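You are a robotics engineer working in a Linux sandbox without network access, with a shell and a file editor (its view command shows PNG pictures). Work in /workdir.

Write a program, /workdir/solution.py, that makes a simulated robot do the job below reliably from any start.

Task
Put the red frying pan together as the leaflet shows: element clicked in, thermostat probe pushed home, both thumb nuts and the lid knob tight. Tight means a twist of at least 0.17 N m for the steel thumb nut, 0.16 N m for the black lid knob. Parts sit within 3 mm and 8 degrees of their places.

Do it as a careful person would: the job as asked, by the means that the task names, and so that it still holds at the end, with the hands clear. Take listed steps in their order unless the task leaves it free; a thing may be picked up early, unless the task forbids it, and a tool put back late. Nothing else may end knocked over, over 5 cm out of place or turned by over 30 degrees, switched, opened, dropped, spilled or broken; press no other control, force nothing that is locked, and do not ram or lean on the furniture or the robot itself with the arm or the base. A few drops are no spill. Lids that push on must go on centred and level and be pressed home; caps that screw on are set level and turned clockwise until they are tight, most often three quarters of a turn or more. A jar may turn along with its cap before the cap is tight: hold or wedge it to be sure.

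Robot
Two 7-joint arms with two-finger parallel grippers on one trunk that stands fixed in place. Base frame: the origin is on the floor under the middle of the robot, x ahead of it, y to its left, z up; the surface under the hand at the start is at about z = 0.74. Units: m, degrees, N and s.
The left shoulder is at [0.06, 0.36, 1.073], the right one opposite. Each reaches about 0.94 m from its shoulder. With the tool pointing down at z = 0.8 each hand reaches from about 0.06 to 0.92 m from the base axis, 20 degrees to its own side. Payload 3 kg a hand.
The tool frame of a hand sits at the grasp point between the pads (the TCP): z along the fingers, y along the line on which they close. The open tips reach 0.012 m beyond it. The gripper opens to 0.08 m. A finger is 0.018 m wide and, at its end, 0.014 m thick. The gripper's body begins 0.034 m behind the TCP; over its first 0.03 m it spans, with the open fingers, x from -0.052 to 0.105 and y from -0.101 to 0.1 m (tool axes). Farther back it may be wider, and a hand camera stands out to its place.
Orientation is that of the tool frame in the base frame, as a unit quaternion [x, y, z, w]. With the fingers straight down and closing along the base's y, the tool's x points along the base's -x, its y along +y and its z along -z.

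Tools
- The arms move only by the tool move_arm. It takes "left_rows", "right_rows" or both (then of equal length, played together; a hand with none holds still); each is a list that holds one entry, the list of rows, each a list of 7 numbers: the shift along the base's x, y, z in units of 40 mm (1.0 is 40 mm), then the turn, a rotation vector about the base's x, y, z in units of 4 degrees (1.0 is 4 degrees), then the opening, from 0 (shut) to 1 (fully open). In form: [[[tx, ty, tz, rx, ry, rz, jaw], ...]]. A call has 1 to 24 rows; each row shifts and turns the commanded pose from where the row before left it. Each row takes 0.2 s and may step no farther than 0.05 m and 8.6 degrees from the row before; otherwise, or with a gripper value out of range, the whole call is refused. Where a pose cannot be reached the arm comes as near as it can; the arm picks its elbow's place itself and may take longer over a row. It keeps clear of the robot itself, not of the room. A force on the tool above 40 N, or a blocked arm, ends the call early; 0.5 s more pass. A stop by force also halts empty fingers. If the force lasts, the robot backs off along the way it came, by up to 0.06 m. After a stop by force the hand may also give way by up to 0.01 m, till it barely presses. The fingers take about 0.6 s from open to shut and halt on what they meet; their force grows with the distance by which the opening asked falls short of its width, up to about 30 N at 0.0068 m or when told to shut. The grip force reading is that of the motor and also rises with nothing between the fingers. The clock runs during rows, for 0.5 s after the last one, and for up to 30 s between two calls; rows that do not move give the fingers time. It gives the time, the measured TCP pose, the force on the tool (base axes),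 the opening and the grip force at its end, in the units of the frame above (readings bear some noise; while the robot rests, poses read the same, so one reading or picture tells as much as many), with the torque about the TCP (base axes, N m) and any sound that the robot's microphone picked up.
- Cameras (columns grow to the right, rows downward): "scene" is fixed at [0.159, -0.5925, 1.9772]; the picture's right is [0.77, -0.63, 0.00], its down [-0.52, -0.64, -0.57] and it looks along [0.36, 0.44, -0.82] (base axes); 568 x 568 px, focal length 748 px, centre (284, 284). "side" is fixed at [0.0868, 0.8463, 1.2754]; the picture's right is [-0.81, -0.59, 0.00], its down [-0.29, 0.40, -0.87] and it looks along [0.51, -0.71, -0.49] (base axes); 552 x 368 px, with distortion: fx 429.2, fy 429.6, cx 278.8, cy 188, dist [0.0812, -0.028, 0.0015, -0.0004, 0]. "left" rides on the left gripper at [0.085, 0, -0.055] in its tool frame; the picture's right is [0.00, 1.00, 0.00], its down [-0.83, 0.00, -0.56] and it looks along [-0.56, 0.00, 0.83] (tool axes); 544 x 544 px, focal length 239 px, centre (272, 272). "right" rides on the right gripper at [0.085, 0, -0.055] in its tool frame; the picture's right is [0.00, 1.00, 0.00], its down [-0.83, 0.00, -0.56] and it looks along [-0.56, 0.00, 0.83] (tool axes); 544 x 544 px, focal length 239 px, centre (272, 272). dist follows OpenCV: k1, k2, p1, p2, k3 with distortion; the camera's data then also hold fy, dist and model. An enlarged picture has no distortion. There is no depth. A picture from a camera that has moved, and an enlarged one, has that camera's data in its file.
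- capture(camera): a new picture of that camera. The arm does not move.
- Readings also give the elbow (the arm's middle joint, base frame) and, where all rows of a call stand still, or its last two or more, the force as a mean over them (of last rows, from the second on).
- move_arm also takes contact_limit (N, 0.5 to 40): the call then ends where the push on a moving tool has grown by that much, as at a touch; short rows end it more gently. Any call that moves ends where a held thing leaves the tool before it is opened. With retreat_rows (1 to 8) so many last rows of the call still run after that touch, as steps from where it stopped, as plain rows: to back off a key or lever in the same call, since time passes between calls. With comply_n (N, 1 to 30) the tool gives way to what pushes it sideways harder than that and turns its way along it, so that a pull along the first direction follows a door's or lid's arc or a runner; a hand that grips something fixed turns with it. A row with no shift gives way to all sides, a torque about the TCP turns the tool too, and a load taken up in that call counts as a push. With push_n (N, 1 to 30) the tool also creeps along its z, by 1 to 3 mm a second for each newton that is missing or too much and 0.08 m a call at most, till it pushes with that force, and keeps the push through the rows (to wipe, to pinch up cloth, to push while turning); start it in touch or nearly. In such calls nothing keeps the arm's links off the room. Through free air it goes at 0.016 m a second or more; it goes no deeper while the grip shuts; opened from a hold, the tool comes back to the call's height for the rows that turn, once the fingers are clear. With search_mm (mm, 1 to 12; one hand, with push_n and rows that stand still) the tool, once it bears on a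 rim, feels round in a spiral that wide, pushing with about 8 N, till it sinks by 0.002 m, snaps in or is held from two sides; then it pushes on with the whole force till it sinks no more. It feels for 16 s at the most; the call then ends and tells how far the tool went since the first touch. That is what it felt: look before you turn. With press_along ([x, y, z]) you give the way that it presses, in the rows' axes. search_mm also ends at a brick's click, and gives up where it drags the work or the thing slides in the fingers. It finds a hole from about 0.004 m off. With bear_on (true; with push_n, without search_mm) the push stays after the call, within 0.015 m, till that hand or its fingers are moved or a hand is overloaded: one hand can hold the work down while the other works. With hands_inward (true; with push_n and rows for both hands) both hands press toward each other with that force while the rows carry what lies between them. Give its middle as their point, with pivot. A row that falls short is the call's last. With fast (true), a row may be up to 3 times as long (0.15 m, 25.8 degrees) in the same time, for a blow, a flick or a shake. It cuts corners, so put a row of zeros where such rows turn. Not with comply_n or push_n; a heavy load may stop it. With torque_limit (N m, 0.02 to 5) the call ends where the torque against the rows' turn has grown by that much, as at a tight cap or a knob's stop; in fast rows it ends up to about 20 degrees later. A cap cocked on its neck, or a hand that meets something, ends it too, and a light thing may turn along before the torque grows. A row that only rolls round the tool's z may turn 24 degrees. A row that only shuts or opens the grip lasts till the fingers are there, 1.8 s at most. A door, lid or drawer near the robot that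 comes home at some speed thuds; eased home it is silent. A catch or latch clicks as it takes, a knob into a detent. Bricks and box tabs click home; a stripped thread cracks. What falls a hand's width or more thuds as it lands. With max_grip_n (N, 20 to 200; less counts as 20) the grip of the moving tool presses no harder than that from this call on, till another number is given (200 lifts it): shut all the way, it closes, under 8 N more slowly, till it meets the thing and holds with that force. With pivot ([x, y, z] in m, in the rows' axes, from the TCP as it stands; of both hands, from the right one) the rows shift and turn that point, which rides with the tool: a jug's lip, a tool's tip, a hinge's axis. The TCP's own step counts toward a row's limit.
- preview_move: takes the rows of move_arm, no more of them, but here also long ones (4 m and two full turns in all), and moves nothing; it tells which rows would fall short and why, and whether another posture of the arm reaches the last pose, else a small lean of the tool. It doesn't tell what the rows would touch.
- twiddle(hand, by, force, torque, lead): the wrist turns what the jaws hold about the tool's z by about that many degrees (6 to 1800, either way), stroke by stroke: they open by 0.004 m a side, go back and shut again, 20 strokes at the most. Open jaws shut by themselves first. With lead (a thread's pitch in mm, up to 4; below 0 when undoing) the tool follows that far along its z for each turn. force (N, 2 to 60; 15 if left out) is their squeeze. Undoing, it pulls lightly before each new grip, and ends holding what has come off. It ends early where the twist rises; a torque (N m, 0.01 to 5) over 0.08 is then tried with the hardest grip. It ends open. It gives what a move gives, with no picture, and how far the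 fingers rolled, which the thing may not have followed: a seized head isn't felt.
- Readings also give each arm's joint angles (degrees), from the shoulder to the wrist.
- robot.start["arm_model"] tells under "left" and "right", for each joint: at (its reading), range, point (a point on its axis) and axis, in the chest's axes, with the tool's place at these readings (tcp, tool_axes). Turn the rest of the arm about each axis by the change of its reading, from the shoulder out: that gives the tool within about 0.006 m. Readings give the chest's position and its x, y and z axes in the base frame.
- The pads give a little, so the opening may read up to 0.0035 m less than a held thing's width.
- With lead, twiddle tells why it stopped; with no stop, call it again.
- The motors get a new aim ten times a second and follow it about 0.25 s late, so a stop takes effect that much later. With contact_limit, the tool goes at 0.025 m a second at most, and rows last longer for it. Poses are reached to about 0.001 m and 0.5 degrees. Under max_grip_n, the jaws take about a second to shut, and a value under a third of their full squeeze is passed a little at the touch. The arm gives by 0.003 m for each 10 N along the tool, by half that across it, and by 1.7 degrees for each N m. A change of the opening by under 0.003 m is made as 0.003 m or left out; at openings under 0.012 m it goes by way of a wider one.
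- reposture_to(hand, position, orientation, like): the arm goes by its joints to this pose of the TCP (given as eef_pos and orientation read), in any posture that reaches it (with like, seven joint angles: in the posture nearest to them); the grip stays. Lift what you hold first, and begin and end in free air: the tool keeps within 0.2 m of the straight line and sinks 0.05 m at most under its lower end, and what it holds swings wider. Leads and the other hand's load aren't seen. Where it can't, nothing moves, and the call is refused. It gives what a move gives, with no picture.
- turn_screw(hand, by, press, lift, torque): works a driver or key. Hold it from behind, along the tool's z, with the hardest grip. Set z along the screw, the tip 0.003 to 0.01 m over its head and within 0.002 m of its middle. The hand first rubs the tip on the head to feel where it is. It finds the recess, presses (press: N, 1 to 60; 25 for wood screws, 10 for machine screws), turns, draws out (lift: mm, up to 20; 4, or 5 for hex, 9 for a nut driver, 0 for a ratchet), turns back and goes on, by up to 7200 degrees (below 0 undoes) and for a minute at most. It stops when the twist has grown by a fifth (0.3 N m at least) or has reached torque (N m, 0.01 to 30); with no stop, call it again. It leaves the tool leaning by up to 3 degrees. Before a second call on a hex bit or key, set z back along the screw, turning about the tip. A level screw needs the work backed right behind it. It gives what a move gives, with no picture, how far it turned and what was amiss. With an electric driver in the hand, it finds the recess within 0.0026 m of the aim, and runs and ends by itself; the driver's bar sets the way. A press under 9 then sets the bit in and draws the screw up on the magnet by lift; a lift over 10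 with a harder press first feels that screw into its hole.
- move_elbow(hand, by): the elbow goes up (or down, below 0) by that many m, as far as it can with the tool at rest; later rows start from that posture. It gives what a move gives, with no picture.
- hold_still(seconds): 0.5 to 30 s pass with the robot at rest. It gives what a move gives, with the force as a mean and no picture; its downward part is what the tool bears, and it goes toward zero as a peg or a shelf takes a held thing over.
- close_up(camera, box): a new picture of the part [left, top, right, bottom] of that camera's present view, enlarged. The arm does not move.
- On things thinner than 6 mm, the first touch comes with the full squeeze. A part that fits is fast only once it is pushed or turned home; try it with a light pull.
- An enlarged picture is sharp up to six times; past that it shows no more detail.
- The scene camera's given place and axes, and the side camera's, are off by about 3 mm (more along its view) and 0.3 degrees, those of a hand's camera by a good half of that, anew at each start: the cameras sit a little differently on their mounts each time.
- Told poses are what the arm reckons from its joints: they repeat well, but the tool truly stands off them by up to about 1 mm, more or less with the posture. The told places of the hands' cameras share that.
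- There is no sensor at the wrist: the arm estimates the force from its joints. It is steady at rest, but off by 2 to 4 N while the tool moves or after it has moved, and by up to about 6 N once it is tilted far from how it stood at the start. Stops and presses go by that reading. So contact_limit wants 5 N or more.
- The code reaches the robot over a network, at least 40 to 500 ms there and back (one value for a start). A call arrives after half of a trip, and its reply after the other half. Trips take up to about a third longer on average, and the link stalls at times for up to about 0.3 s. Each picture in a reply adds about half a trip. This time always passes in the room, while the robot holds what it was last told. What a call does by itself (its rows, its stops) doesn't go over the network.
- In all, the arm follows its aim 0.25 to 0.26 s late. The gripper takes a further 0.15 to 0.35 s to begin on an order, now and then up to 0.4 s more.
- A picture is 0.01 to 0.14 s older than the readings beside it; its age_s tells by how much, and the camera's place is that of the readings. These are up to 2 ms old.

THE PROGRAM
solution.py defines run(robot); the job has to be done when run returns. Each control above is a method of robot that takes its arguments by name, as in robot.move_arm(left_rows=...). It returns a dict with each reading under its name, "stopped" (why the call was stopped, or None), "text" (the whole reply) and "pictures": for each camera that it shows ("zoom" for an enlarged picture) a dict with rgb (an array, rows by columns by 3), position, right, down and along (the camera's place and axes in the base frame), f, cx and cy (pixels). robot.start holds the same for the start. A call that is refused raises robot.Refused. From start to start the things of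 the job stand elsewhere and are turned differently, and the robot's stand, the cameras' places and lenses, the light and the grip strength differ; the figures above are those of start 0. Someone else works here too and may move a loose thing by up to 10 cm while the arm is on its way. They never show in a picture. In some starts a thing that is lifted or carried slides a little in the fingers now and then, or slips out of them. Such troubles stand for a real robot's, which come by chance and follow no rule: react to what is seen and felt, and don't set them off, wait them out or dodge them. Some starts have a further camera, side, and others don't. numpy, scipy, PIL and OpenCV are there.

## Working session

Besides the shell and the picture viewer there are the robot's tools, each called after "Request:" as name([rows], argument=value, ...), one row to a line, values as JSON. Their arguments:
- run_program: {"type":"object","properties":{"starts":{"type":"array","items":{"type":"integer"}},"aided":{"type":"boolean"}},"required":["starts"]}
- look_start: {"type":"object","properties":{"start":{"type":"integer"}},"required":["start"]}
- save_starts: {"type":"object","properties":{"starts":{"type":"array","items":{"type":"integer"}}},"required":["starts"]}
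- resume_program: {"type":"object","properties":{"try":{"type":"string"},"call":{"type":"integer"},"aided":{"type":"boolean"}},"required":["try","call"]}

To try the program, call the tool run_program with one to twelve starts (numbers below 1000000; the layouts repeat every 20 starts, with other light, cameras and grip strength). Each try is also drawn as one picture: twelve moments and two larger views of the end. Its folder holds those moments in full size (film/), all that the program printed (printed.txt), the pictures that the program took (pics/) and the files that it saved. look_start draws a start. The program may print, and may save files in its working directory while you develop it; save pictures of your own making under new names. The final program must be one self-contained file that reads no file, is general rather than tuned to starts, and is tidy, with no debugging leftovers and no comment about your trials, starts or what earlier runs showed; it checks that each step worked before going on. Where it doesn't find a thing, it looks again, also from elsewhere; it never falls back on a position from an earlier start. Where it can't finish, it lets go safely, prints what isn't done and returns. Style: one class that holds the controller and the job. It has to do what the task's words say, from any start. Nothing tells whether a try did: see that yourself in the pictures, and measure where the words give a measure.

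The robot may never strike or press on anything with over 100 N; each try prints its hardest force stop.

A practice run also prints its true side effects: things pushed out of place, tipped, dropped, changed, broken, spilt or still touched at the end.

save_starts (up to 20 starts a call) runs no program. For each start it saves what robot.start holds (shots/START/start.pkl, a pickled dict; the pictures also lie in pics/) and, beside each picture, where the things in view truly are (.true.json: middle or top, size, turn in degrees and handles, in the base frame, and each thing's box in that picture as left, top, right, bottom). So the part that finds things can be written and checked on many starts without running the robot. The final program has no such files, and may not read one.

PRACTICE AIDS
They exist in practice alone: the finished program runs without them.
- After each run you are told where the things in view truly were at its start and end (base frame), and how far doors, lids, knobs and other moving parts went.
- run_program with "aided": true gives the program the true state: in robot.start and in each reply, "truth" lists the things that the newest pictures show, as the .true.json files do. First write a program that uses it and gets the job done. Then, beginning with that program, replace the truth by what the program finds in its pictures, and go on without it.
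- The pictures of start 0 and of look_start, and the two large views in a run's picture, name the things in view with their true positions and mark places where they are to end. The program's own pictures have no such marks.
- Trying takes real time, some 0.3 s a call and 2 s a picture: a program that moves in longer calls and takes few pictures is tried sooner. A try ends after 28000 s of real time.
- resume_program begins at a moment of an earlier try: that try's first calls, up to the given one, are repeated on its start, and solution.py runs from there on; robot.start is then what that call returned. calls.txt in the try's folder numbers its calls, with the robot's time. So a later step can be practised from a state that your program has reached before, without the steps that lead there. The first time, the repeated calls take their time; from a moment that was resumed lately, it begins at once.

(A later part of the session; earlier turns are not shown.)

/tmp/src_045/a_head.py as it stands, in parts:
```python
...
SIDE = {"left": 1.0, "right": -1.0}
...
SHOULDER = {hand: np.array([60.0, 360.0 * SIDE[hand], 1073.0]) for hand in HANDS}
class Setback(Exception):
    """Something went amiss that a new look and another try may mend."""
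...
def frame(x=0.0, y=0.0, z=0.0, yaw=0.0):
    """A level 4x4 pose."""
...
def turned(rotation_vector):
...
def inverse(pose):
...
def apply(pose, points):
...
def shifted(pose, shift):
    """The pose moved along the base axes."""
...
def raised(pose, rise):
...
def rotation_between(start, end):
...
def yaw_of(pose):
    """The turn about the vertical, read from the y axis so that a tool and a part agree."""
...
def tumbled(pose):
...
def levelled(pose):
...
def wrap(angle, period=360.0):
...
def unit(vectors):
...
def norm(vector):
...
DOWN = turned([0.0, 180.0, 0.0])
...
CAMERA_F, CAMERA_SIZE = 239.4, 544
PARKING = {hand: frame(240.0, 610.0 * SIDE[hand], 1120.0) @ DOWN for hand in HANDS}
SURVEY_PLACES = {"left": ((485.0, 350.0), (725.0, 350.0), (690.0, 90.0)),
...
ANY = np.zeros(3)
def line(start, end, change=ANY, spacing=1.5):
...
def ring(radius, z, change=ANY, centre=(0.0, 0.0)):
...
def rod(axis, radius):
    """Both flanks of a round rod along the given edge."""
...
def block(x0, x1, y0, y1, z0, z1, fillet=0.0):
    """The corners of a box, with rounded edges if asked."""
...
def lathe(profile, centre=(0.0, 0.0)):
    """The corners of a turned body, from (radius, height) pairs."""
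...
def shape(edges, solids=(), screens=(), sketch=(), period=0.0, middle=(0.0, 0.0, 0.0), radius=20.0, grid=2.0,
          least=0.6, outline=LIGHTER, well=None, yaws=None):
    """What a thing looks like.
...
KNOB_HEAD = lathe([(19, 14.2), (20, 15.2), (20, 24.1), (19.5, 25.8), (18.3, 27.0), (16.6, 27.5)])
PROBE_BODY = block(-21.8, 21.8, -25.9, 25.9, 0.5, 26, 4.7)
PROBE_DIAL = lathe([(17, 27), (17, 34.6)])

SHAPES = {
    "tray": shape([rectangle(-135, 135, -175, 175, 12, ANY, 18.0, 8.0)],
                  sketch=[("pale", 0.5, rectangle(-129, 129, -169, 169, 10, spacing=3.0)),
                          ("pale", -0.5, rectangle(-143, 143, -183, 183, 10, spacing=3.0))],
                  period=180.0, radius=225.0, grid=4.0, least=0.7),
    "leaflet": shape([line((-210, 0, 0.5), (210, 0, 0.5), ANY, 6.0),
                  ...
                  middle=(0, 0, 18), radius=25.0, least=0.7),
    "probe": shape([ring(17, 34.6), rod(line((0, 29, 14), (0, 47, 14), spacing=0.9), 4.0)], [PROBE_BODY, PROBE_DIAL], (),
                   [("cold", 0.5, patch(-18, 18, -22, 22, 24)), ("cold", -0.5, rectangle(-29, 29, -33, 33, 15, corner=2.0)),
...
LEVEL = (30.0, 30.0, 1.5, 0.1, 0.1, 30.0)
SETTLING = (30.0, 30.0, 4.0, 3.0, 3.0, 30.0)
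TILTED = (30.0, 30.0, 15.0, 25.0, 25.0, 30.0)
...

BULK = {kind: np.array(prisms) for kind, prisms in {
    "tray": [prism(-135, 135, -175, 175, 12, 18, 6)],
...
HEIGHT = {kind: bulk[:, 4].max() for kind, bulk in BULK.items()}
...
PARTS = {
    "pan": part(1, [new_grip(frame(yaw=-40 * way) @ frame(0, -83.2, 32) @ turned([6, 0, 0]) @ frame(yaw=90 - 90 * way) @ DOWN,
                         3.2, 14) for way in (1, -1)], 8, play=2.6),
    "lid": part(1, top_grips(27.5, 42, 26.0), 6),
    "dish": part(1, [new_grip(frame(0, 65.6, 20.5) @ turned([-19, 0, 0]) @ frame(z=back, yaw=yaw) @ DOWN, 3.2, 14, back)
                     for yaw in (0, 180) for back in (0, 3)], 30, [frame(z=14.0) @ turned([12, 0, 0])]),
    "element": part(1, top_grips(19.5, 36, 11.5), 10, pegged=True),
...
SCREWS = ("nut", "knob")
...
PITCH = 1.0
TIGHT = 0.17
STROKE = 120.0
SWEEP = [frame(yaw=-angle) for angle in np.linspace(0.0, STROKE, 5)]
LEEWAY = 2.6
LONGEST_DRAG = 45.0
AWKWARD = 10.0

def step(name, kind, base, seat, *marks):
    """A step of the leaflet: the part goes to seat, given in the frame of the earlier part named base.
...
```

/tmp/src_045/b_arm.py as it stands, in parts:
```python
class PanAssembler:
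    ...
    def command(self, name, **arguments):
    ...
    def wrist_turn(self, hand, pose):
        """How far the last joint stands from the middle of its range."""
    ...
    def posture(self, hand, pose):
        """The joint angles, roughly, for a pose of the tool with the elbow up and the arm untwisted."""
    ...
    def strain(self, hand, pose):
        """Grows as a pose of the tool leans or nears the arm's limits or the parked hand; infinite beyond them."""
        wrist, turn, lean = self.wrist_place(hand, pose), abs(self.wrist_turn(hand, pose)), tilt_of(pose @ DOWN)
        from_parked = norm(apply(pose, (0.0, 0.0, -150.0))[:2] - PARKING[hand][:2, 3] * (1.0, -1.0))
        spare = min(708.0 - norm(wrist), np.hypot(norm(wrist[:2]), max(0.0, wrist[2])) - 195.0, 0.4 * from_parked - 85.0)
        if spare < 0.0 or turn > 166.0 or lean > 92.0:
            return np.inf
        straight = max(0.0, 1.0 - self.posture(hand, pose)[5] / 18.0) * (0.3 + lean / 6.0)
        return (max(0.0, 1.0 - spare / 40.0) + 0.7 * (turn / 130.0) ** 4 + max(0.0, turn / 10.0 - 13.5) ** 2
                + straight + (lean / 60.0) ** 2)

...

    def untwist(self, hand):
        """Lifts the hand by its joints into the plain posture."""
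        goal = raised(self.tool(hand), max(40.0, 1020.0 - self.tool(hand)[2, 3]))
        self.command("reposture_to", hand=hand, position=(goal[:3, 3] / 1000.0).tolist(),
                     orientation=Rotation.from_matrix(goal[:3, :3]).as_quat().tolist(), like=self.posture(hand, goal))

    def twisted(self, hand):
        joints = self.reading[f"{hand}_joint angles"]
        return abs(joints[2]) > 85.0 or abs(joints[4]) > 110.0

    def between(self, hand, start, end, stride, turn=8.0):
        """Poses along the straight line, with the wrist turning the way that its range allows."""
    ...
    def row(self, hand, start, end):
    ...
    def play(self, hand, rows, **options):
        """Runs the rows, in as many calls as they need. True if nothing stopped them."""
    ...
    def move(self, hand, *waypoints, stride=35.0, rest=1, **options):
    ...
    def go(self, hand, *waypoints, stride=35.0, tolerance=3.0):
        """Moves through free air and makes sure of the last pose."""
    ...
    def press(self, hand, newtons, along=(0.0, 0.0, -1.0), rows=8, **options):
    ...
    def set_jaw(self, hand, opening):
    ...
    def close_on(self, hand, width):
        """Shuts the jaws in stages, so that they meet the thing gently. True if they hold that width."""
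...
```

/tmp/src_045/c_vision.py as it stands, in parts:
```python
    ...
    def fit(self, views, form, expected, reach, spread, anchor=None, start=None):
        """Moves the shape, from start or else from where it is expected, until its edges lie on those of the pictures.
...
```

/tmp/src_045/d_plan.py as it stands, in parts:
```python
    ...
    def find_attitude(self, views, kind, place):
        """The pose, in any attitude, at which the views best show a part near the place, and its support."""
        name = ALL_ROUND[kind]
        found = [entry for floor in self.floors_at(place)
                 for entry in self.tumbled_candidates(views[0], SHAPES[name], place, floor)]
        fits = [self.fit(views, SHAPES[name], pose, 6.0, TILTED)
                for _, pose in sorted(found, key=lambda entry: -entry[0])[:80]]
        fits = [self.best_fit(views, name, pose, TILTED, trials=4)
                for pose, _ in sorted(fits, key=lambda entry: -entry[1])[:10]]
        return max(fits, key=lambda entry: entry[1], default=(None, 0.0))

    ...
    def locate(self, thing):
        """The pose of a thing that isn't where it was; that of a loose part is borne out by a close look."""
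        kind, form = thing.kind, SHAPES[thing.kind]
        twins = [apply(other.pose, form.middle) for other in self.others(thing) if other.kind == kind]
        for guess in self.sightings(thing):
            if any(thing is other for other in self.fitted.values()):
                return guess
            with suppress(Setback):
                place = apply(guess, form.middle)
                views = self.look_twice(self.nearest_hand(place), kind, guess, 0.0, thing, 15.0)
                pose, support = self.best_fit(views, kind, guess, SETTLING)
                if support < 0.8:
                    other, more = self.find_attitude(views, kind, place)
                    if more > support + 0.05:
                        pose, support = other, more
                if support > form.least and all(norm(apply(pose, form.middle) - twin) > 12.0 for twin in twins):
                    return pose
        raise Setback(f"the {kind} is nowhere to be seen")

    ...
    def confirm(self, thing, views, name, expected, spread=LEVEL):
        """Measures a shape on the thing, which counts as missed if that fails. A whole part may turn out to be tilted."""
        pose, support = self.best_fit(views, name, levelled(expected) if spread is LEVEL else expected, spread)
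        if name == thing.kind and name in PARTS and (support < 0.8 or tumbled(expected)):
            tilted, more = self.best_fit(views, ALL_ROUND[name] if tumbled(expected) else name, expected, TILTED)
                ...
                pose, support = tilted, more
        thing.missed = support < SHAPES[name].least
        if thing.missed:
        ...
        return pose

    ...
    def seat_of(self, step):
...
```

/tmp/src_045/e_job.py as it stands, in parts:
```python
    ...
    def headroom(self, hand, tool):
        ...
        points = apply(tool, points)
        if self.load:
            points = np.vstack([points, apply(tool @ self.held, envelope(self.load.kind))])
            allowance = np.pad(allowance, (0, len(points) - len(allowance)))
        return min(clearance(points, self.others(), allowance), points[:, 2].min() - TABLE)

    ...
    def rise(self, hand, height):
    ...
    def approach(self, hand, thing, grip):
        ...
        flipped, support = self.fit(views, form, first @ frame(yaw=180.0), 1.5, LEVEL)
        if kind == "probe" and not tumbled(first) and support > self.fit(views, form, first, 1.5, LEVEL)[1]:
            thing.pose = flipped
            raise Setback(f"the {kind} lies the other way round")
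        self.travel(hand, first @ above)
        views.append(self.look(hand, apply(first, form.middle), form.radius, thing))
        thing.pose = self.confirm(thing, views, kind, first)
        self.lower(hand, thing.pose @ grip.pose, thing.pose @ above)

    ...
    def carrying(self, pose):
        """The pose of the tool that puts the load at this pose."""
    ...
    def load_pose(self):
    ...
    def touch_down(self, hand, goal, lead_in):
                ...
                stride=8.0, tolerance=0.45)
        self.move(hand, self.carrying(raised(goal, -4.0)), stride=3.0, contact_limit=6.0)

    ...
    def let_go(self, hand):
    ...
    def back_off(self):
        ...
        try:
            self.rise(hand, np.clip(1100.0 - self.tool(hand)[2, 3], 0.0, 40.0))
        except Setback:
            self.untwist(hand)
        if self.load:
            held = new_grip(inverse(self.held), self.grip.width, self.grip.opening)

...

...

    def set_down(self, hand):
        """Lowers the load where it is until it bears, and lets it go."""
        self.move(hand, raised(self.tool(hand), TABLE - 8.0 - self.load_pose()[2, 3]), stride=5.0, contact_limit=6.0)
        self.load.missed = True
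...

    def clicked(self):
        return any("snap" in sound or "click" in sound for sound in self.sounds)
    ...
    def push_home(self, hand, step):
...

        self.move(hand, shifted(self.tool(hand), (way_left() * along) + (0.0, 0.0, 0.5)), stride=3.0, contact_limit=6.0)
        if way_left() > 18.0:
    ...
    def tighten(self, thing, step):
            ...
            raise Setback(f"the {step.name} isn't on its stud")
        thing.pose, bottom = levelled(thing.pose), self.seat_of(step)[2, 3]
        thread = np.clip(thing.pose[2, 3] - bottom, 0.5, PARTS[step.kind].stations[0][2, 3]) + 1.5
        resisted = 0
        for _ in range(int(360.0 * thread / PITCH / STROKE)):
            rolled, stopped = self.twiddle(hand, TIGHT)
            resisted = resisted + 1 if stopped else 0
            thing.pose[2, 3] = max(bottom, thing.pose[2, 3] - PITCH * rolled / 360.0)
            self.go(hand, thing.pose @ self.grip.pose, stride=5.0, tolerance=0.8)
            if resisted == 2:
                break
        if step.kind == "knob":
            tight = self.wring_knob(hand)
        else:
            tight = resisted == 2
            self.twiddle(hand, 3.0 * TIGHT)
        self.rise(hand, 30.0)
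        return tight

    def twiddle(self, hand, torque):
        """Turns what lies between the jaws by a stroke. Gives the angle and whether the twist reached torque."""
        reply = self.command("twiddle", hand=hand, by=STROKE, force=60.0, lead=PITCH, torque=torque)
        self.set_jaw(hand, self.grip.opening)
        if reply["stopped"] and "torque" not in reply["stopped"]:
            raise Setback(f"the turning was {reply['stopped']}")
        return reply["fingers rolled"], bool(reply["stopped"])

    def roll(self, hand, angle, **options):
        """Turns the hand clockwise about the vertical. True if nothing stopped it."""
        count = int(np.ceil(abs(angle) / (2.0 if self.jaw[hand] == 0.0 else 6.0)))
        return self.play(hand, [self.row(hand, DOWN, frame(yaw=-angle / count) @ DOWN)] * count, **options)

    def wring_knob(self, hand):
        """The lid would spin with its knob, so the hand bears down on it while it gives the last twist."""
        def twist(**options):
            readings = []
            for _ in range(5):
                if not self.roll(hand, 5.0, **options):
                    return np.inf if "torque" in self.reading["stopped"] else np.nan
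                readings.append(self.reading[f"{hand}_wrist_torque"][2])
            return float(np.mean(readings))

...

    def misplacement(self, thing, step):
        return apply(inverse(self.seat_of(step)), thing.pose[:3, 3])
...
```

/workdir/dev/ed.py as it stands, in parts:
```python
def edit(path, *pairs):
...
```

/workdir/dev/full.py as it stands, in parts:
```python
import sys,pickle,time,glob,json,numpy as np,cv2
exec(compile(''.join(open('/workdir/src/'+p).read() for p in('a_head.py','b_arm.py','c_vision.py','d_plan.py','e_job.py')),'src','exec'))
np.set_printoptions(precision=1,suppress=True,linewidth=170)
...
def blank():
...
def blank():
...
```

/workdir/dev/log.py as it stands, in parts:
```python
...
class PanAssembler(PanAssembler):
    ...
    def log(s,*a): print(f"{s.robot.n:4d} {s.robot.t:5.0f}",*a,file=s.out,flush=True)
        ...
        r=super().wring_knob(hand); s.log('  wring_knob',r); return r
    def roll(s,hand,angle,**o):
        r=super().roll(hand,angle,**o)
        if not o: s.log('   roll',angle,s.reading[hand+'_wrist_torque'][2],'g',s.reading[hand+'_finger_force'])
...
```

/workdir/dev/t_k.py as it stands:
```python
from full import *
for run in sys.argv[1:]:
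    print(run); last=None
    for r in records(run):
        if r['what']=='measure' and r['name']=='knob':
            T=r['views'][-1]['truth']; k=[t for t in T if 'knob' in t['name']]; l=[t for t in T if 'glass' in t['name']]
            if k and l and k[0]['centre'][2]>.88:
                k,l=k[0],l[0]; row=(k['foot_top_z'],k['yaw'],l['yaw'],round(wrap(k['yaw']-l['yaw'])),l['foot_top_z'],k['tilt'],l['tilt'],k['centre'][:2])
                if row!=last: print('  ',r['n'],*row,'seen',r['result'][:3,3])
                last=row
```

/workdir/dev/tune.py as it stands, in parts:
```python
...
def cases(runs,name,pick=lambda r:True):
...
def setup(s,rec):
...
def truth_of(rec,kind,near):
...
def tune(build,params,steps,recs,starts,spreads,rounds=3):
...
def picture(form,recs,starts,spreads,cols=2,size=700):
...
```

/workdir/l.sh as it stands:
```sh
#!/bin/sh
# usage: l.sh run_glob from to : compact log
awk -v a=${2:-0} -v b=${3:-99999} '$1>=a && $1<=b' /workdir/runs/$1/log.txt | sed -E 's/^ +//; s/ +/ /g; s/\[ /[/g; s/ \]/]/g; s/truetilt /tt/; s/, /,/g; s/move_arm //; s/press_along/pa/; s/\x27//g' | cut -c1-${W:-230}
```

```bash
cd /workdir/dev; cat > tu_probe.py <<'P'
from tune import *
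recs=cases(['045*','043_start[567][3479]'],'probe',lambda r:len(r['views'])==2 and r['a'][0] in(LEVEL,SETTLING) )
recs=[r for r in recs if truth_of(r,'probe',r['pose'])[1] and truth_of(r,'probe',r['pose'])[1]['tilt']==0][::2][:14]
def build(w=21.8,y0=-25.9,y1=25.9,z0=.5,z1=26,f=4.7,dr=17,dz=34.6,dy=0,d0=27,pz=14,pr=4):
    return shape([ring(dr,dz,centre=(0,dy)),rod(line((0,29,pz),(0,47,pz),spacing=.9),pr)],[block(-w,w,y0,y1,z0,z1,f),lathe([(dr,d0),(dr,dz)],(0,dy))],period=360.,middle=(0,8,20),radius=45.,outline=ANY)
starts=[truth_of(r,'probe',r['pose'])[0] for r in recs]; sp=[((2,2,1,.1,.1,3),None)]*len(recs)
p=tune(build,dict(w=21.8,y0=-25.9,y1=25.9,z0=.5,z1=26,f=4.7,dr=17,dz=34.6,dy=0,d0=27,pz=14,pr=4),dict(dy=.5,dz=.5,dr=.3,y0=.4,y1=.4,z0=.5,z1=.6,f=.7,w=.3,pz=.7,pr=.3),recs,starts,sp)
s=blank()
for form in (SHAPES['probe'],build(**p)):
    out=[]
    for r,q in zip(recs,starts):
        setup(s,r); a,sup=s.fit(r['v'],form,q,2,TILTED); out.append(np.r_[rotation_between(np.eye(4),inverse(q)@a),(inverse(q)@a)[:3,3],sup*10])
    print(np.mean(out,0),np.std(out,0))
picture(build(**p),recs[:2],starts,sp,size=550)
P
timeout 560 python3 tu_probe.py | grep -v "^    0"
```

```text
start 0.564
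0 0.693 {'w': 21.8, 'y0': -25.9, 'y1': 25.5, 'z0': 0.5, 'z1': 26, 'f': 4.7, 'dr': 16.7, 'dz': 34.6, 'dy': -1.5, 'd0': 27, 'pz': 13.3, 'pr': 4}
1 0.693 {'w': 21.8, 'y0': -25.9, 'y1': 25.5, 'z0': 0.5, 'z1': 26, 'f': 4.7, 'dr': 16.7, 'dz': 34.6, 'dy': -1.5, 'd0': 27, 'pz': 13.3, 'pr': 4}
2 0.693 {'w': 21.8, 'y0': -25.9, 'y1': 25.5, 'z0': 0.5, 'z1': 26, 'f': 4.7, 'dr': 16.7, 'dz': 34.6, 'dy': -1.5, 'd0': 27, 'pz': 13.3, 'pr': 4}
[ 1.9  0.  -0.1 -0.   0.5 -0.4  8.1] [0.9 0.2 0.4 0.6 0.3 0.5 0.5]
[ 0.9  0.1 -0.  -0.1  0.3  0.4  8.2] [1.3 0.3 0.4 0.6 0.5 0.6 0.4]
```

```bash
cd /workdir/dev; sed -i 's/^p=tune(build,dict(w=21.8.*/p=tune(build,dict(w=21.8,y0=-25.9,y1=25.9,z0=.5,z1=26,f=4.,dr=16.9,dz=34.,dy=-2,d0=27,pz=13,pr=4),dict(dz=.4,dy=.3,dr=.2,z0=.4,z1=.5,y0=.3,y1=.3,f=.5,w=.2,pz=.7,pr=.3),recs,starts,sp)/; s/\[::2\]\[:14\]/[:24]/' tu_probe.py; timeout 570 python3 tu_probe.py | grep -v "^    0"
```

```text
start 0.495
0 0.645 {'w': 21.8, 'y0': -25.9, 'y1': 25.9, 'z0': 0.5, 'z1': 26, 'f': 4.5, 'dr': 16.9, 'dz': 35.2, 'dy': -1.1, 'd0': 27, 'pz': 14.4, 'pr': 4}
1 0.682 {'w': 21.8, 'y0': -25.9, 'y1': 25.75, 'z0': 0.9, 'z1': 26, 'f': 4.5, 'dr': 16.9, 'dz': 34.4, 'dy': -1.1, 'd0': 27, 'pz': 14.05, 'pr': 4}
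2 0.682 {'w': 21.8, 'y0': -25.9, 'y1': 25.75, 'z0': 0.9, 'z1': 26, 'f': 4.5, 'dr': 16.9, 'dz': 34.4, 'dy': -1.1, 'd0': 27, 'pz': 14.05, 'pr': 4}
[ 2.   0.  -0.  -0.2  0.4 -0.   8.4] [0.7 0.3 0.3 0.7 0.4 0.7 0.6]
[ 0.1  0.1  0.  -0.2  0.   0.1  8.9] [0.8 0.3 0.3 0.7 0.4 0.5 0.4]
```

View /workdir/pics/t.png

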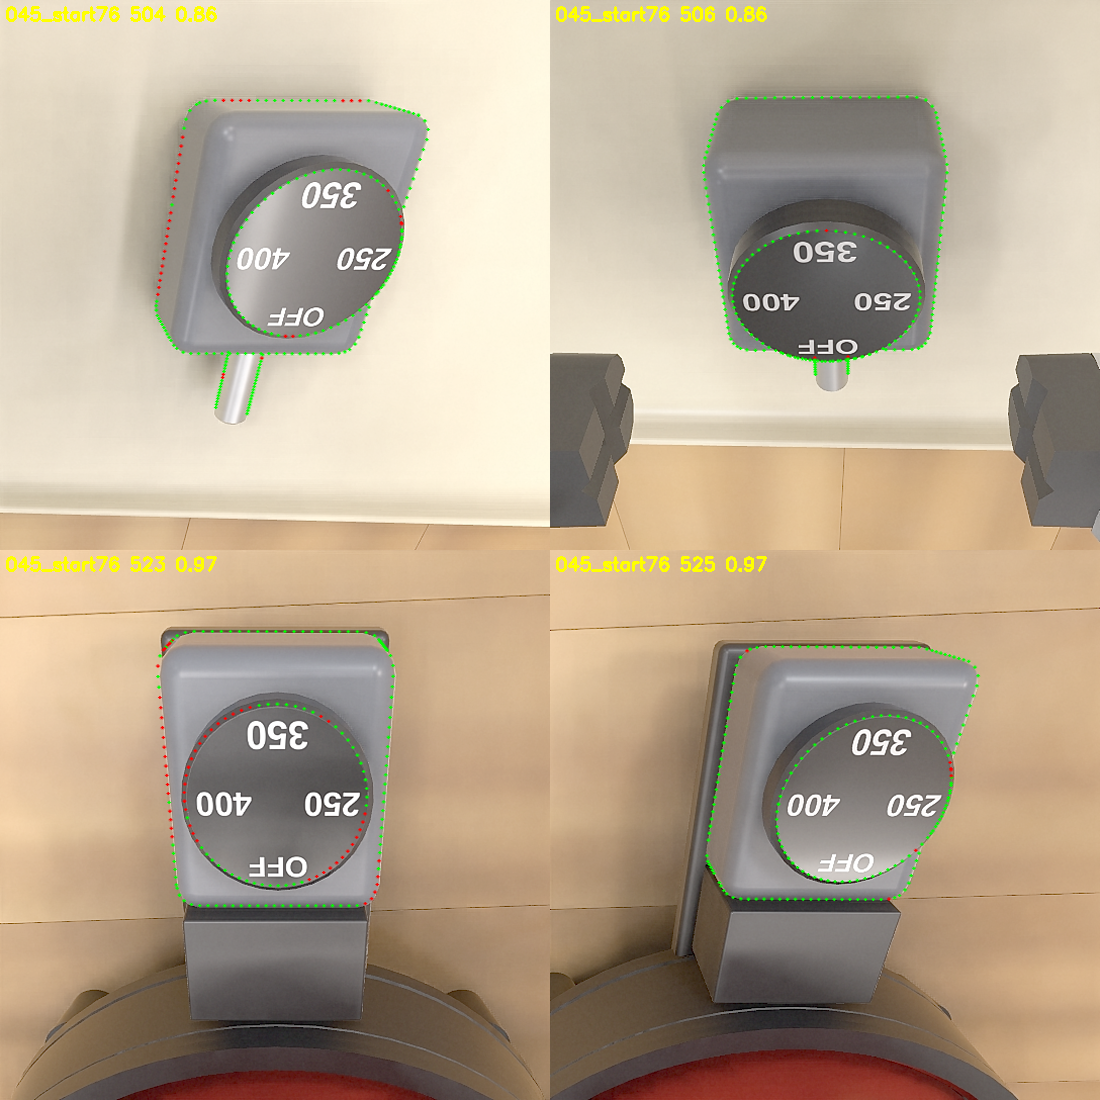

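```bash
cd /workdir/dev; python3 - <<'P'
from ed import *
edit('a_head.py',
 ("PROBE_BODY = block(-21.8, 21.8, -25.9, 25.9, 0.5, 26, 4.7)\nPROBE_DIAL = lathe([(17, 27), (17, 34.6)])",
  "PROBE_BODY = block(-21.8, 21.8, -25.9, 25.8, 0.9, 26, 4.5)\nPROBE_DIAL = lathe([(16.9, 27), (16.9, 34.4)], (0.0, -1.1))"),
 ("shape([ring(17, 34.6), rod(line((0, 29, 14), (0, 47, 14), spacing=0.9), 4.0)], [PROBE_BODY, PROBE_DIAL], (),",
  "shape([ring(16.9, 34.4, centre=(0.0, -1.1)), rod(line((0, 29, 14), (0, 47, 14), spacing=0.9), 4.0)],\n                   [PROBE_BODY, PROBE_DIAL], (),"),
 ("frame(240.0, 610.0 * SIDE[hand], 1120.0)","frame(330.0, 680.0 * SIDE[hand], 1120.0)"),
 ("[frame(z=14.0) @ turned([12, 0, 0])]","[frame(0.0, -0.4, 13.0) @ turned([12, 0, 0])]"),
 ("LEEWAY = 2.6\n","LEEWAY = 2.6\nCONFIRMED = 0.52\n"),
 ("BULK = {kind","BULK = {kind"),
)
edit('b_arm.py',
 ('''        from_parked = norm(apply(pose, (0.0, 0.0, -150.0))[:2] - PARKING[hand][:2, 3] * (1.0, -1.0))
        spare = min(708.0 - norm(wrist), np.hypot(norm(wrist[:2]), max(0.0, wrist[2])) - 195.0, 0.4 * from_parked - 85.0)
''','''        head = apply(pose, (0.0, 0.0, -150.0))[:2] * (1.0, -1.0)
        from_other = min(norm(head - SHOULDER[hand][:2]) - 235.0, norm(head - PARKING[hand][:2, 3]) - 215.0)
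        spare = min(708.0 - norm(wrist), np.hypot(norm(wrist[:2]), max(0.0, wrist[2])) - 195.0, 0.4 * from_other)
'''),
 ("nears the arm's limits or the parked hand;","nears the arm's limits or the other arm;"),
)
between('b_arm.py',"    def untwist(","    def twisted(",'''    def untwist(self, hand):
        """Lifts the hand by its joints into the plain posture: upright, and at a comfortable reach."""
        tool = self.tool(hand)
        reach = tool[:2, 3] - SHOULDER[hand][:2]
        place = SHOULDER[hand][:2] + unit(reach) * np.clip(norm(reach), 330.0, 680.0)
        yaw = yaw_of(tool) - self.wrist_turn(hand, tool) + np.clip(self.wrist_turn(hand, tool), -140.0, 140.0)
        goal = frame(*place, np.clip(tool[2, 3] + 40.0, 1020.0, 1120.0), yaw) @ DOWN
        self.command("reposture_to", hand=hand, position=(goal[:3, 3] / 1000.0).tolist(),
                     orientation=Rotation.from_matrix(goal[:3, :3]).as_quat().tolist(), like=self.posture(hand, goal))

''')
edit('d_plan.py',
 ("thing.missed = support < SHAPES[name].least","thing.missed = support < CONFIRMED"),
 ("if support > form.least and all(norm(apply(pose, form.middle) - twin)","if support > CONFIRMED + 0.08 and all(norm(apply(pose, form.middle) - twin)"),
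 ("        return max(fits, key=lambda entry: entry[1], default=(None, 0.0))",
  '''        pose, support = max(fits, key=lambda entry: entry[1], default=(np.eye(4), 0.0))
        return (pose @ frame(z=HEIGHT[kind]) @ DOWN if kind == "nut" and pose[2, 2] < 0.0 else pose), support'''),
)
edit('e_job.py',
 ('''        if kind == "probe" and not tumbled(first) and support > self.fit(views, form, first, 1.5, LEVEL)[1]:
            thing.pose = flipped
            raise Setback(f"the {kind} lies the other way round")
''','''        if kind == "probe" and not tumbled(first) and support > self.fit(views, form, first, 1.5, LEVEL)[1]:
            first = flipped
        if norm(rotation_between(thing.pose, first)) > 20.0:
            thing.pose = first
            raise Setback(f"the {kind} lies otherwise than it seemed")
'''),
 ("self.move(hand, self.carrying(raised(goal, -4.0)), stride=3.0, contact_limit=6.0)","self.move(hand, self.carrying(raised(goal, -4.0)), stride=2.0, contact_limit=6.0)"),
 ("TABLE - 8.0 - self.load_pose()[2, 3]), stride=5.0, contact_limit=6.0)","TABLE - 8.0 - self.load_pose()[2, 3]), stride=3.0, contact_limit=6.0)"),
 ("(0.0, 0.0, 0.5)), stride=3.0, contact_limit=6.0)","(0.0, 0.0, 0.5)), stride=2.0, contact_limit=6.0)"),
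 ('''        try:
            self.rise(hand, np.clip(1100.0 - self.tool(hand)[2, 3], 0.0, 40.0))
        except Setback:
            self.untwist(hand)
''','''        try:
            self.rise(hand, np.clip(1100.0 - self.tool(hand)[2, 3], 0.0, 40.0))
        except Setback:
            self.untwist(hand)
'''),
 ('''        if self.load:
            self.let_go(self.hand)
        if step.kind in SCREWS:''','''        if self.load and step.kind == "dish":
            self.draw_over_socket(self.hand)
        if self.load:
            self.let_go(self.hand)
        if step.kind in SCREWS:'''),
 ("    def clicked(self):",'''    def draw_over_socket(self, hand):
        """Draws the tilted dish until the low side of its hole meets the socket, so that the high side falls past it."""
        self.move(hand, shifted(self.tool(hand), 2.2 * levelled(self.load_pose())[:3, 1]), stride=0.8, rest=2)

    def clicked(self):'''),
)
between('e_job.py',"        thing.pose, bottom = levelled","    def misplacement(",'''        thing.pose, bottom = levelled(thing.pose), self.seat_of(step)[2, 3]
        thread = np.clip(thing.pose[2, 3] - bottom, 0.5, PARTS[step.kind].stations[0][2, 3]) + 1.5
        tight = resisted = False
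        for _ in range(int(360.0 * thread / PITCH / STROKE)):
            rolled, stopped = self.twiddle(hand, TIGHT) if step.kind == "nut" else self.turn_knob(hand)
            thing.pose[2, 3] = max(bottom, thing.pose[2, 3] - PITCH * rolled / 360.0)
            self.go(hand, thing.pose @ self.grip.pose, stride=5.0, tolerance=0.8)
            tight, resisted = stopped and resisted and rolled < 0.6 * STROKE, stopped
            if tight:
                break
        if step.kind == "nut":
            self.twiddle(hand, 3.0 * TIGHT)
        elif not tight:
            tight = self.wring_knob(hand)
        self.rise(hand, 30.0)
        return tight

    def twiddle(self, hand, torque):
        """Turns what lies between the jaws by a stroke. Gives the angle and whether the twist reached torque."""
        reply = self.command("twiddle", hand=hand, by=STROKE, force=60.0, lead=PITCH, torque=torque)
        self.set_jaw(hand, self.grip.opening)
        if reply["stopped"] and "torque" not in reply["stopped"]:
            raise Setback("the turning was stopped by force")
        return reply["fingers rolled"], bool(reply["stopped"])

    def roll(self, hand, angle, stride, **options):
        """Turns the hand clockwise about the vertical. True if the limit on the torque stopped it."""
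        count = int(np.ceil(angle / stride))
        self.play(hand, [self.row(hand, DOWN, frame(yaw=-angle / count) @ DOWN)] * count, **options)
        return "torque" in (self.reading["stopped"] or "")

    def bear_on_knob(self, hand):
        """The lid would spin with its knob, so the hand presses it into the pan while it turns."""
        if not self.close_on(hand, self.grip.width):
            self.set_jaw(hand, self.grip.opening)
            raise Setback("the fingers missed the knob")
        self.press(hand, BEARING_DOWN["push_n"], rows=6)

    def turn_knob(self, hand):
        """Turns the knob by a stroke. Gives the angle and whether the twist stopped it."""
        start = self.tool(hand)
        self.bear_on_knob(hand)
        stopped = self.roll(hand, STROKE, 6.0, **BEARING_DOWN)
        self.set_jaw(hand, self.grip.opening)
        return abs(wrap(yaw_of(start) - yaw_of(self.tool(hand)))), stopped

    def wring_knob(self, hand):
        """True if the twist at which the lid slips in the pan is enough to call the knob tight."""
        def twist(**options):
            return np.mean([1.0 if self.roll(hand, 5.0, 2.0, **options) else self.reading[f"{hand}_wrist_torque"][2]
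                            for _ in range(7)])

        idle = twist()
        self.bear_on_knob(hand)
        self.roll(hand, 16.0, 2.0, **BEARING_DOWN)
        tight = twist(**BEARING_DOWN) - idle > 0.2
        self.set_jaw(hand, self.grip.opening)
        return tight

''')
edit('a_head.py',("SWEEP = [",'BEARING_DOWN = {"push_n": 22.0, "torque_limit": 0.4}\nSWEEP = ['))
edit('/workdir/dev/log.py',("    def roll(s,hand,angle,**o):\n        r=super().roll(hand,angle,**o)","    def roll(s,hand,angle,stride,**o):\n        r=super().roll(hand,angle,stride,**o)"))
P
cd ..; grep -n "== fit_part knob\|== fit_part dish" runs/045_start85/log.txt runs/045_start86/log.txt runs/045_start93/log.txt; ./r.sh 045_start85 484
```

```text
runs/045_start85/log.txt:16:  18    29 == fit_part dish real 301
runs/045_start85/log.txt:168: 433  1150 == fit_part knob real 1894
runs/045_start85/log.txt:194: 484  1284 == fit_part knob real 2033
runs/045_start85/log.txt:200: 511  1362 == fit_part knob real 2143
runs/045_start85/log.txt:220: 578  1556 == fit_part knob real 2465
runs/045_start85/log.txt:226: 594  1594 == fit_part knob real 2511
runs/045_start85/log.txt:232: 618  1656 == fit_part knob real 2586
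runs/045_start85/log.txt:238: 647  1749 == fit_part knob real 2745
runs/045_start85/log.txt:244: 677  1844 == fit_part knob real 2916
runs/045_start86/log.txt:16:  18    28 == fit_part dish real 270
runs/045_start86/log.txt:47:  73   173 == fit_part dish real 481
runs/045_start86/log.txt:67: 105   231 == fit_part dish real 566
runs/045_start86/log.txt:200: 470  1181 == fit_part knob real 1846
runs/045_start93/log.txt:16:  18    28 == fit_part dish real 307
runs/045_start93/log.txt:158: 437  1155 == fit_part knob real 1852
runs/045_start93/log.txt:180: 493  1309 == fit_part knob real 2038
runs/045_start93/log.txt:200: 577  1552 == fit_part knob real 2424
runs/045_start93/log.txt:206: 609  1656 == fit_part knob real 2573
state at 484 of [0, 5, 18, 87, 116, 140, 168, 195, 303, 408, 433, 484, 511, 578, 594, 618, 647, 677, 719, 763]
```

```bash
cd /workdir; for d in runs/045_*; do grep -E "> twiddle" $d/log.txt | sed -E "s/.*'torque': ([0-9.]+)\}.* w [0-9.]+ (STOP)?.*rolled': ([0-9.]+).*/\1\2:\3/" | sed 's/0.17STOP/S/; s/0.51/W/' | tr '\n' ' '; echo; done; grep -E "> twiddle" runs/045_start81/log.txt | tail -3 | sed -E 's/ +/ /g' | cut -c1-330
```

```text
S:83.0 S:1.0 W:120.0 
S:83.0 S:2.0 W:120.0 S:83.0 S:2.0 W:120.0 
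S:83.0 S:2.0 W:120.0 S:83.0 S:2.0 W:120.0 
S:83.0 S:2.0 W:120.0 S:101.0 S:2.0 W:120.0 
S:2.0 S:11.0 W:120.0 S:83.0 S:2.0 W:120.0 
S:83.0 S:15.0 W:120.0 S:2.0 S:1.0 W:120.0 S:82.0 
S:83.0 S:2.0 W:120.0 S:82.0 S:2.0 WSTOP:10.0 S:21.0 S:41.0 S:60.0 S:0.0 S:60.0 S:11.0 
S:83.0 S:2.0 W:120.0 S:83.0 S:2.0 W:120.0 
S:83.0 S:2.0 W:120.0 S:83.0 S:2.0 W:120.0 
S:83.0 S:1.0 W:120.0 S:83.0 S:2.0 W:120.0 
S:83.0 S:0.0 W:120.0 S:83.0 S:1.0 W:120.0 
S:83.0 S:1.0 W:120.0 S:83.0 S:21.0 W:120.0 S:41.0 S:27.0 
 385 1049 > twiddle r {'by': 120.0, 'force': 60.0, 'lead': 1.0, 'torque': 0.17} [500.2 22.7 858.5] y28.0 t179.8 F [-1.3, 0.0, -1.0] T [-0.19, -0.14, 0.15] w 37.4 STOP:the wrist rose to the torque asked for {'fingers rolled': 83.0}
 388 1067 > twiddle r {'by': 120.0, 'force': 60.0, 'lead': 1.0, 'torque': 0.17} [500.6 22.6 858.6] y146.4 t179.9 F [0.9, 0.4, 0.0] T [-0.07, 0.15, 0.14] w 37.4 STOP:the wrist rose to the torque asked for {'fingers rolled': 2.0}
 391 1088 > twiddle r {'by': 120.0, 'force': 60.0, 'lead': 1.0, 'torque': 0.51} [499.9 23.1 858.7] y24.5 t179.9 F [-1.4, 0.4, -1.0] T [-0.06, -0.19, 0.08] w 36.7 {'fingers rolled': 120.0}
```

Request:
resume_program(try="045_start85", call=484, aided=true)

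```text
start 85: the program ran to its end; ended at 1565 s after 134 calls; force stops 1, the hardest at 40 N; side effects: none; picture: runs/046_start85/film.png
truly, at the start (base frame, m): frying pan stand middle [0.45, 0.102, 0.783], turned -100.0 degrees; reflector dish middle [0.378, 0.479, 0.752], turned -91.0 degrees; red pan middle [0.551, 0.42, 0.772], turned -91.0 degrees; side handle middle [0.419, -0.137, 0.755], turned -89.0 degrees; side handle middle [0.341, -0.137, 0.755], turned -89.0 degrees; round glass lid middle [0.54, -0.259, 0.77], turned -89.0 degrees; grey thermostat probe middle [0.343, -0.24, 0.761], turned 164.0 degrees; heating element middle [0.384, 0.346, 0.755], turned -91.0 degrees; steel thumb nut middle [0.61, -0.059, 0.747], turned 92.0 degrees; steel thumb nut middle [0.439, -0.047, 0.747], turned 142.0 degrees; black lid knob middle [0.311, -0.323, 0.759], turned 94.0 degrees; frying pan leaflet middle [0.786, 0.08, 0.873], turned -94.0 degrees; cream enamel tray middle [0.464, -0.222, 0.746], turned -89.0 degrees; white enamel tray middle [0.475, 0.421, 0.746], turned -91.0 degrees
truly, at the end (base frame, m): frying pan stand middle [0.483, 0.096, 0.782], turned -100.0 degrees; reflector dish middle [0.52, 0.088, 0.778], turned -116.0 degrees; red pan middle [0.52, 0.089, 0.826], turned -100.0 degrees; side handle middle [0.542, 0.219, 0.829], turned 79.0 degrees; side handle middle [0.497, -0.039, 0.829], turned -101.0 degrees; round glass lid middle [0.519, 0.089, 0.863], turned 45.0 degrees; grey thermostat probe middle [0.39, 0.113, 0.785], turned -100.0 degrees; heating element middle [0.521, 0.089, 0.785], turned -100.0 degrees; steel thumb nut middle [0.5, -0.021, 0.849], turned 44.0 degrees; steel thumb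 nut middle [0.54, 0.2, 0.849], turned -50.0 degrees; black lid knob middle [0.519, 0.089, 0.892], turned -142.0 degrees
Trying again: the pictures don't show the port where it was expected
```

```bash
cd /workdir; W=190 ./l.sh 046_start85 | sed -E 's/STOP:[^{]*passed its limit[^{]*/STOP40 /; s/STOP:[^{]*torque[^{]*/STOPT /; s/STOP:[^{]*changed[^{]*/STOPC /' | grep -v "held off\|MT"; cd dev; python3 t_k.py 046_start85;  cd ..; W=200 ./l.sh 045_start85 735 765 | cut -c1-170
```

```text
0 0 == skip real 0
0 0 == skip real 0
0 0 == fit_part dish real 0
0 0 == fit_part element real 0
0 0 == fit_part pan real 0
0 0 == fit_part first handle real 0
0 0 == fit_part second handle real 0
0 0 == fit_part first nut real 0
0 0 == fit_part second nut real 0
0 0 == fit_part lid real 0
0 0 == fit_part knob real 0
2 1287 M knob [2] sup 1.00 [488.5 95.4 879.3] y-9.9 t0.0 d[0.7 0.6 -0.] err [-0.5 0.4 -0.7] y0.0 tt0
4 1289 M knob [2,4] sup 0.86 [488.8 95.3 880.] y-9.9 t0.0 d[0.3 -0.1 0.7] err [-0.2 0.3 0.] y0.0 tt0
10 1299 > l {push_n: 22.0,pa: [0.0,0.0,-1.0]} [489. 95.1 904.8] y-9.9 t179.7 F [-7.1,3.3,21.8] T [-0.13,0.14,0.27] w 38.0 
11 1304 > l {push_n: 22.0,torque_limit: 0.4} [489. 95. 904.4] y-129.9 t179.8 F [-9.4,0.6,22.8] T [0.38,-0.02,0.17] w 38.0 
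16 1316 > l {push_n: 22.0,pa: [0.0,0.0,-1.0]} [489.1 94.7 904.6] y-10.2 t179.7 F [-7.0,1.3,21.3] T [0.1,0.13,-0.21] w 38.0 
17 1322 > l {push_n: 22.0,torque_limit: 0.4} [489. 94.6 904.2] y-129.9 t179.8 F [-7.7,2.6,21.9] T [-0.07,0.28,-0.11] w 38.0 
22 1334 > l {push_n: 22.0,pa: [0.0,0.0,-1.0]} [489.1 94.9 904.4] y-9.6 t179.8 F [-8.6,4.9,21.1] T [-0.05,0.13,-0.05] w 37.8 
23 1338 > l {push_n: 22.0,torque_limit: 0.4} [489.4 95. 904.] y-129.6 t179.9 F [-8.0,3.2,19.9] T [0.07,0.1,-0.19] w 37.8 
28 1350 > l {push_n: 22.0,pa: [0.0,0.0,-1.0]} [489.2 94.8 904.2] y-9.9 t179.7 F [-8.4,4.1,21.9] T [-0.07,-0.05,-0.07] w 38.0 
29 1355 > l {push_n: 22.0,torque_limit: 0.4} [489.7 94.9 903.8] y-129.8 t179.8 F [-5.6,5.1,21.6] T [0.04,0.17,-0.18] w 38.0 
34 1367 > l {push_n: 22.0,pa: [0.0,0.0,-1.0]} [488.4 94.6 903.9] y-9.6 t179.7 F [-8.8,4.8,21.8] T [-0.22,-0.09,-0.1] w 38.0 
35 1372 > l {push_n: 22.0,torque_limit: 0.4} [489.9 95.5 903.7] y-129.7 t179.7 F [-6.2,3.4,22.4] T [0.15,0.01,0.02] w 38.0 
40 1383 > l {push_n: 22.0,pa: [0.0,0.0,-1.0]} [489.1 95.5 903.2] y-9.9 t179.9 F [-7.4,1.4,21.6] T [0.06,-0.06,0.02] w 38.0 
41 1388 > l {push_n: 22.0,torque_limit: 0.4} [489.4 95.6 902.9] y-129.7 t180.0 F [-4.3,1.6,22.8] T [-0.06,0.43,-0.07] w 38.0 
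46 1400 > l {push_n: 22.0,pa: [0.0,0.0,-1.0]} [488.7 95.3 902.8] y-9.9 t179.4 F [-9.3,4.0,23.1] T [0.04,0.1,-0.08] w 38.0 
47 1404 > l {push_n: 22.0,torque_limit: 0.4} [490.1 96. 902.6] y-129.9 t179.6 F [-4.8,4.0,22.8] T [-0.24,0.2,-0.02] w 38.0 
52 1416 > l {push_n: 22.0,pa: [0.0,0.0,-1.0]} [489. 94.8 902.9] y-10.2 t179.9 F [-8.2,3.4,21.8] T [0.09,0.07,-0.03] w 38.0 
53 1419 > l {push_n: 22.0,torque_limit: 0.4} [489.4 95. 901.7] y-71.4 t179.8 F [-0.7,-1.0,-0.4] T [0.08,-0.06,0.0] w 38.0 STOPT 
57 1428 > l {push_n: 22.0,pa: [0.0,0.0,-1.0]} [488.9 94.9 902.] y-9.8 t179.7 F [-9.3,3.1,22.6] T [0.12,0.02,-0.04] w 38.0 
58 1428 > l {push_n: 22.0,torque_limit: 0.4} [489.1 94.8 901.4] y-11.6 t179.9 F [-0.9,-1.8,-1.0] T [-0.06,-0.25,-0.37] w 38.2 STOPT 
65 1437 M knob [63,65] sup 0.97 [489.3 95.3 877.1] y-9.9 t0.0 d[0.5 0. 0.1] err [0.3 0.3 0.1] y0.0 tt0
65 1437 inspect knob True [0.3 -1.9 0.1] tilt 0.0
65 1437 == fit_part probe real 323
69 1442 M port [67,69] sup 0.88 [486.7 94.7 740.8] y-100.4 t0.0 d[-0.5 0.1 0.8] 
69 1442 fetch probe left grip [0. -5. 21.5] y90.0 t180.0 w 43.7
71 1446 M probe [71] sup 0.90 [346. -229.3 743.3] y163.5 t0.0 d[-1.4 -0.5 -0.7] err [-0.2 -0.4 -0.7] y-0.5 tt0
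73 1449 M probe [71,73] sup 0.90 [345.9 -229.4 743.3] y163.5 t0.0 d[-0.1 -0. 0.] err [-0.3 -0.4 -0.7] y-0.5 tt0
78 1457 M probe [78] sup 0.97 [345.4 -229.5 778.7] y163.6 t0.4 d[0.5 0.2 0.7] err [0.3 0.4 -0.3] y-0.4 tt0
80 1462 M probe [80] sup 0.89 [316. 125.9 794.] y-99.9 t0.2 d[-0.3 0.1 0.2] err [-0.7 0.9 0.] y0.1 tt0
84 1468 > l {contact_limit: 6.0} [312.2 126.6 789.9] y-10.6 t179.9 F [-3.0,-0.2,2.7] T [-0.07,-0.12,0.03] w 43.6 STOPC 
84 1468 touch_down 0.7 xy [0.1 0.2]
85 1469 > l {contact_limit: 6.0} [313.5 126. 789.8] y-10.6 t179.9 F [-0.8,-2.7,-1.9] T [0.13,0.14,-0.25] w 43.6 STOPC 
86 1487 > l {push_n: 8.0,pa: [0.98,-0.18,0.0],search_mm: 3.0} [320.2 126.5 795.7] y-10.4 t179.4 F [-8.9,-2.8,-3.2] T [0.24,0.11,0.04] w 43.6 {the left tool went since the first touch: [0.000
87 1488 > l {push_n: 8.0,pa: [0.98,-0.18,0.0]} [320.2 126.4 795.7] y-10.4 t178.5 F [-7.9,-1.7,-3.6] T [0.24,0.34,0.02] w 43.6 
88 1490 > l {push_n: 11.0,pa: [0.98,-0.18,0.0]} [320.2 126.3 795.7] y-10.4 t178.6 F [-11.4,-0.4,-2.6] T [0.25,0.31,0.04] w 43.6 
89 1492 > l {push_n: 14.0,pa: [0.98,-0.18,0.0]} [321.8 126.1 796.] y-10.4 t178.6 F [-12.5,-1.1,-2.7] T [0.34,0.09,0.05] w 43.6 
90 1494 > l {push_n: 18.0,pa: [0.98,-0.18,0.0]} [327. 124.8 796.4] y-10.6 t178.6 F [-13.3,0.2,-1.3] T [0.09,-0.24,0.16] w 43.6 
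91 1496 > l {push_n: 22.0,pa: [0.98,-0.18,0.0]} [337.8 122.4 796.6] y-10.6 t178.6 F [-12.5,0.5,-0.7] T [0.0,-0.16,-0.1] w 43.6 
92 1498 > l {push_n: 26.0,pa: [0.98,-0.18,0.0]} [351.9 120.3 796.2] y-10.5 t178.6 F [-13.9,0.8,-1.4] T [0.13,0.15,-0.03] w 43.6 
92 1498 let_go [356.3 119. 774.8] y-100.2 t1.5
99 1506 M probe [97,99] sup 0.86 [356.5 118.9 767.6] y-100.2 t0.5 d[0.2 -0.1 -0.2] err [-0.2 -0.1 -0.4] y-0.2 tt0
103 1512 M port [101,103] sup 0.35 [489.6 93.9 743.1] y-100.5 t0.0 d[2.9 -0.9 3.1] 
103 1512 SETBACK the pictures dont show the port where it was expected
103 1512 BACK_OFF
105 1518 LOCATE lid [487. 95.1 837.4] y94.9 t0.0
107 1521 find lid 1 [[519.3 89.8 837.4] y-0.0 t0.0 err [0.3 0.8 0.4] y-0.0 tt0]
107 1521 == fit_part probe real 463
111 1526 M port [109,111] sup 0.94 [519.3 89.3 740.5] y-100.3 t0.0 d[0.2 -0.3 0.5] 
113 1528 M probe [113] sup 0.97 [356.3 119.2 767.3] y-100.1 t0.0 d[-0.2 0.2 -0.3] err [-0.4 0.2 -0.7] y-0.1 tt0
115 1531 M probe [113,115] sup 0.97 [356.5 119.2 767.7] y-100.1 t0.0 d[0.2 0.1 0.4] err [-0.2 0.2 -0.3] y-0.1 tt0
121 1542 > l {contact_limit: 6.0} [366.4 117.3 789.5] y-10.1 t179.9 F [-1.0,-2.1,-1.9] T [0.08,-0.14,-0.16] w 43.6 STOPC 
122 1544 > l {push_n: 8.0,pa: [0.98,-0.18,0.0]} [374.5 115.4 789.2] y-10.2 t179.9 F [-6.2,0.4,3.3] T [-0.27,0.07,-0.02] w 43.6 
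123 1546 > l {push_n: 11.0,pa: [0.98,-0.18,0.0]} [374.6 115.5 789.2] y-10.3 t179.8 F [-11.4,0.0,0.3] T [-0.18,-0.25,-0.01] w 43.6 
123 1546 let_go [378.8 114.8 767.4] y-100.3 t0.1
129 1554 M probe [127,129] sup 0.96 [378.5 114.5 767.8] y-100.3 t0.3 d[-0.4 -0.3 0.] err [-0.2 -0.4 -0.2] y-0.3 tt0
133 1559 M port [131,133] sup 0.75 [519.7 88.4 739.9] y-100.2 t0.1 d[0.4 -0.9 -0.1] 
133 1559 inspect probe True [-0.7 0.1 0.] tilt 0.3
134 1564 END real 516
046_start85
   2 [0.88, 0.91] -30.0 11.0 -41 [0.837, 0.889] 0 0 [0.489, 0.095] seen [488.5  95.4 879.3]
   65 [0.877, 0.907] 153.0 -20.0 173 [0.837, 0.889] 0 0 [0.489, 0.095] seen [489.3  95.3 877.1]
736 1985 M probe [736] sup 0.84 [314.6 120. 794.3] y-99.3 t0.4 d[-0.2 -0.1 0.1] err [0. 0.2 0.3] y-0.3 tt2
736 1985 held off [-0. -0.2 0.1] [-1.9 -0.1 -0.] w 43.6
740 1991 > l {contact_limit: 6.0} [310.4 121.7 788.1] y-8.8 t178.2 F [0.4,-0.9,-0.6] T [0.1,0.19,-0.13] w 43.6 STOP:w 6 (left hand): the force on the tool changed by as m
740 1991 touch_down -0.9 xy [0. -0.2]
741 1993 > l {contact_limit: 6.0} [317.5 121.2 788.9] y-8.8 t178.2 F [-1.6,-1.8,-2.6] T [0.03,-0.17,-0.08] w 43.6 STOP:w 4 (left hand): the force on the tool changed by a
742 2001 > l {push_n: 8.0,pa: [0.99,-0.15,0.0],search_mm: 3.0} [318.6 120.3 798.5] y-8.6 t177.6 F [-7.9,1.7,-4.2] T [-0.02,-0.14,0.07] w 43.6 {the left tool went since th
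743 2002 > l {push_n: 8.0,pa: [0.99,-0.15,0.0]} [318.6 120.3 798.6] y-8.6 t177.6 F [-7.5,1.3,-4.5] T [0.01,-0.13,0.09] w 43.6 
744 2004 > l {push_n: 11.0,pa: [0.99,-0.15,0.0]} [318.5 120. 798.4] y-8.7 t177.6 F [-8.6,1.6,-4.3] T [-0.02,-0.07,0.13] w 43.6 
745 2006 > l {push_n: 14.0,pa: [0.99,-0.15,0.0]} [319.1 119.9 798.5] y-8.8 t177.6 F [-13.7,1.6,-2.9] T [-0.04,-0.17,0.05] w 43.6 
746 2008 > l {push_n: 18.0,pa: [0.99,-0.15,0.0]} [322.7 118.9 798.4] y-8.9 t177.6 F [-14.1,1.4,-0.1] T [-0.1,-0.28,-0.05] w 43.6 
747 2010 > l {push_n: 22.0,pa: [0.99,-0.15,0.0]} [333.2 117.1 799.1] y-8.9 t177.6 F [-13.3,1.6,-1.5] T [-0.09,-0.17,0.03] w 43.6 
748 2011 > l {push_n: 26.0,pa: [0.99,-0.15,0.0]} [348.6 114.9 798.9] y-8.8 t177.6 F [-9.7,0.3,-1.6] T [-0.06,-0.18,0.05] w 43.6 
748 2011 let_go [354. 114.8 777.6] y-98.8 t1.8
755 2021 M probe [753,755] sup 0.84 [353.8 114.5 768.] y-98.8 t2.0 d[-0.1 -0.2 0.2] err [0.2 -0.1 0.] y-0.8 tt0
759 2026 M port [757,759] sup 0.36 [490.3 94. 740.8] y-98.9 t0.1 d[3.8 -0.7 0.8] 
759 2026 SETBACK the pictures dont show the port where it was expected
759 2026 BACK_OFF
761 2034 LOCATE lid [486.7 95. 837.4] y96.4 t0.0
763 2036 find lid 1 [[517.3 91.4 837.4] y-0.0 t0.0 err [0.3 0.4 0.4] y0.0 tt0]
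763 2036 == fit_part probe real 3242
```

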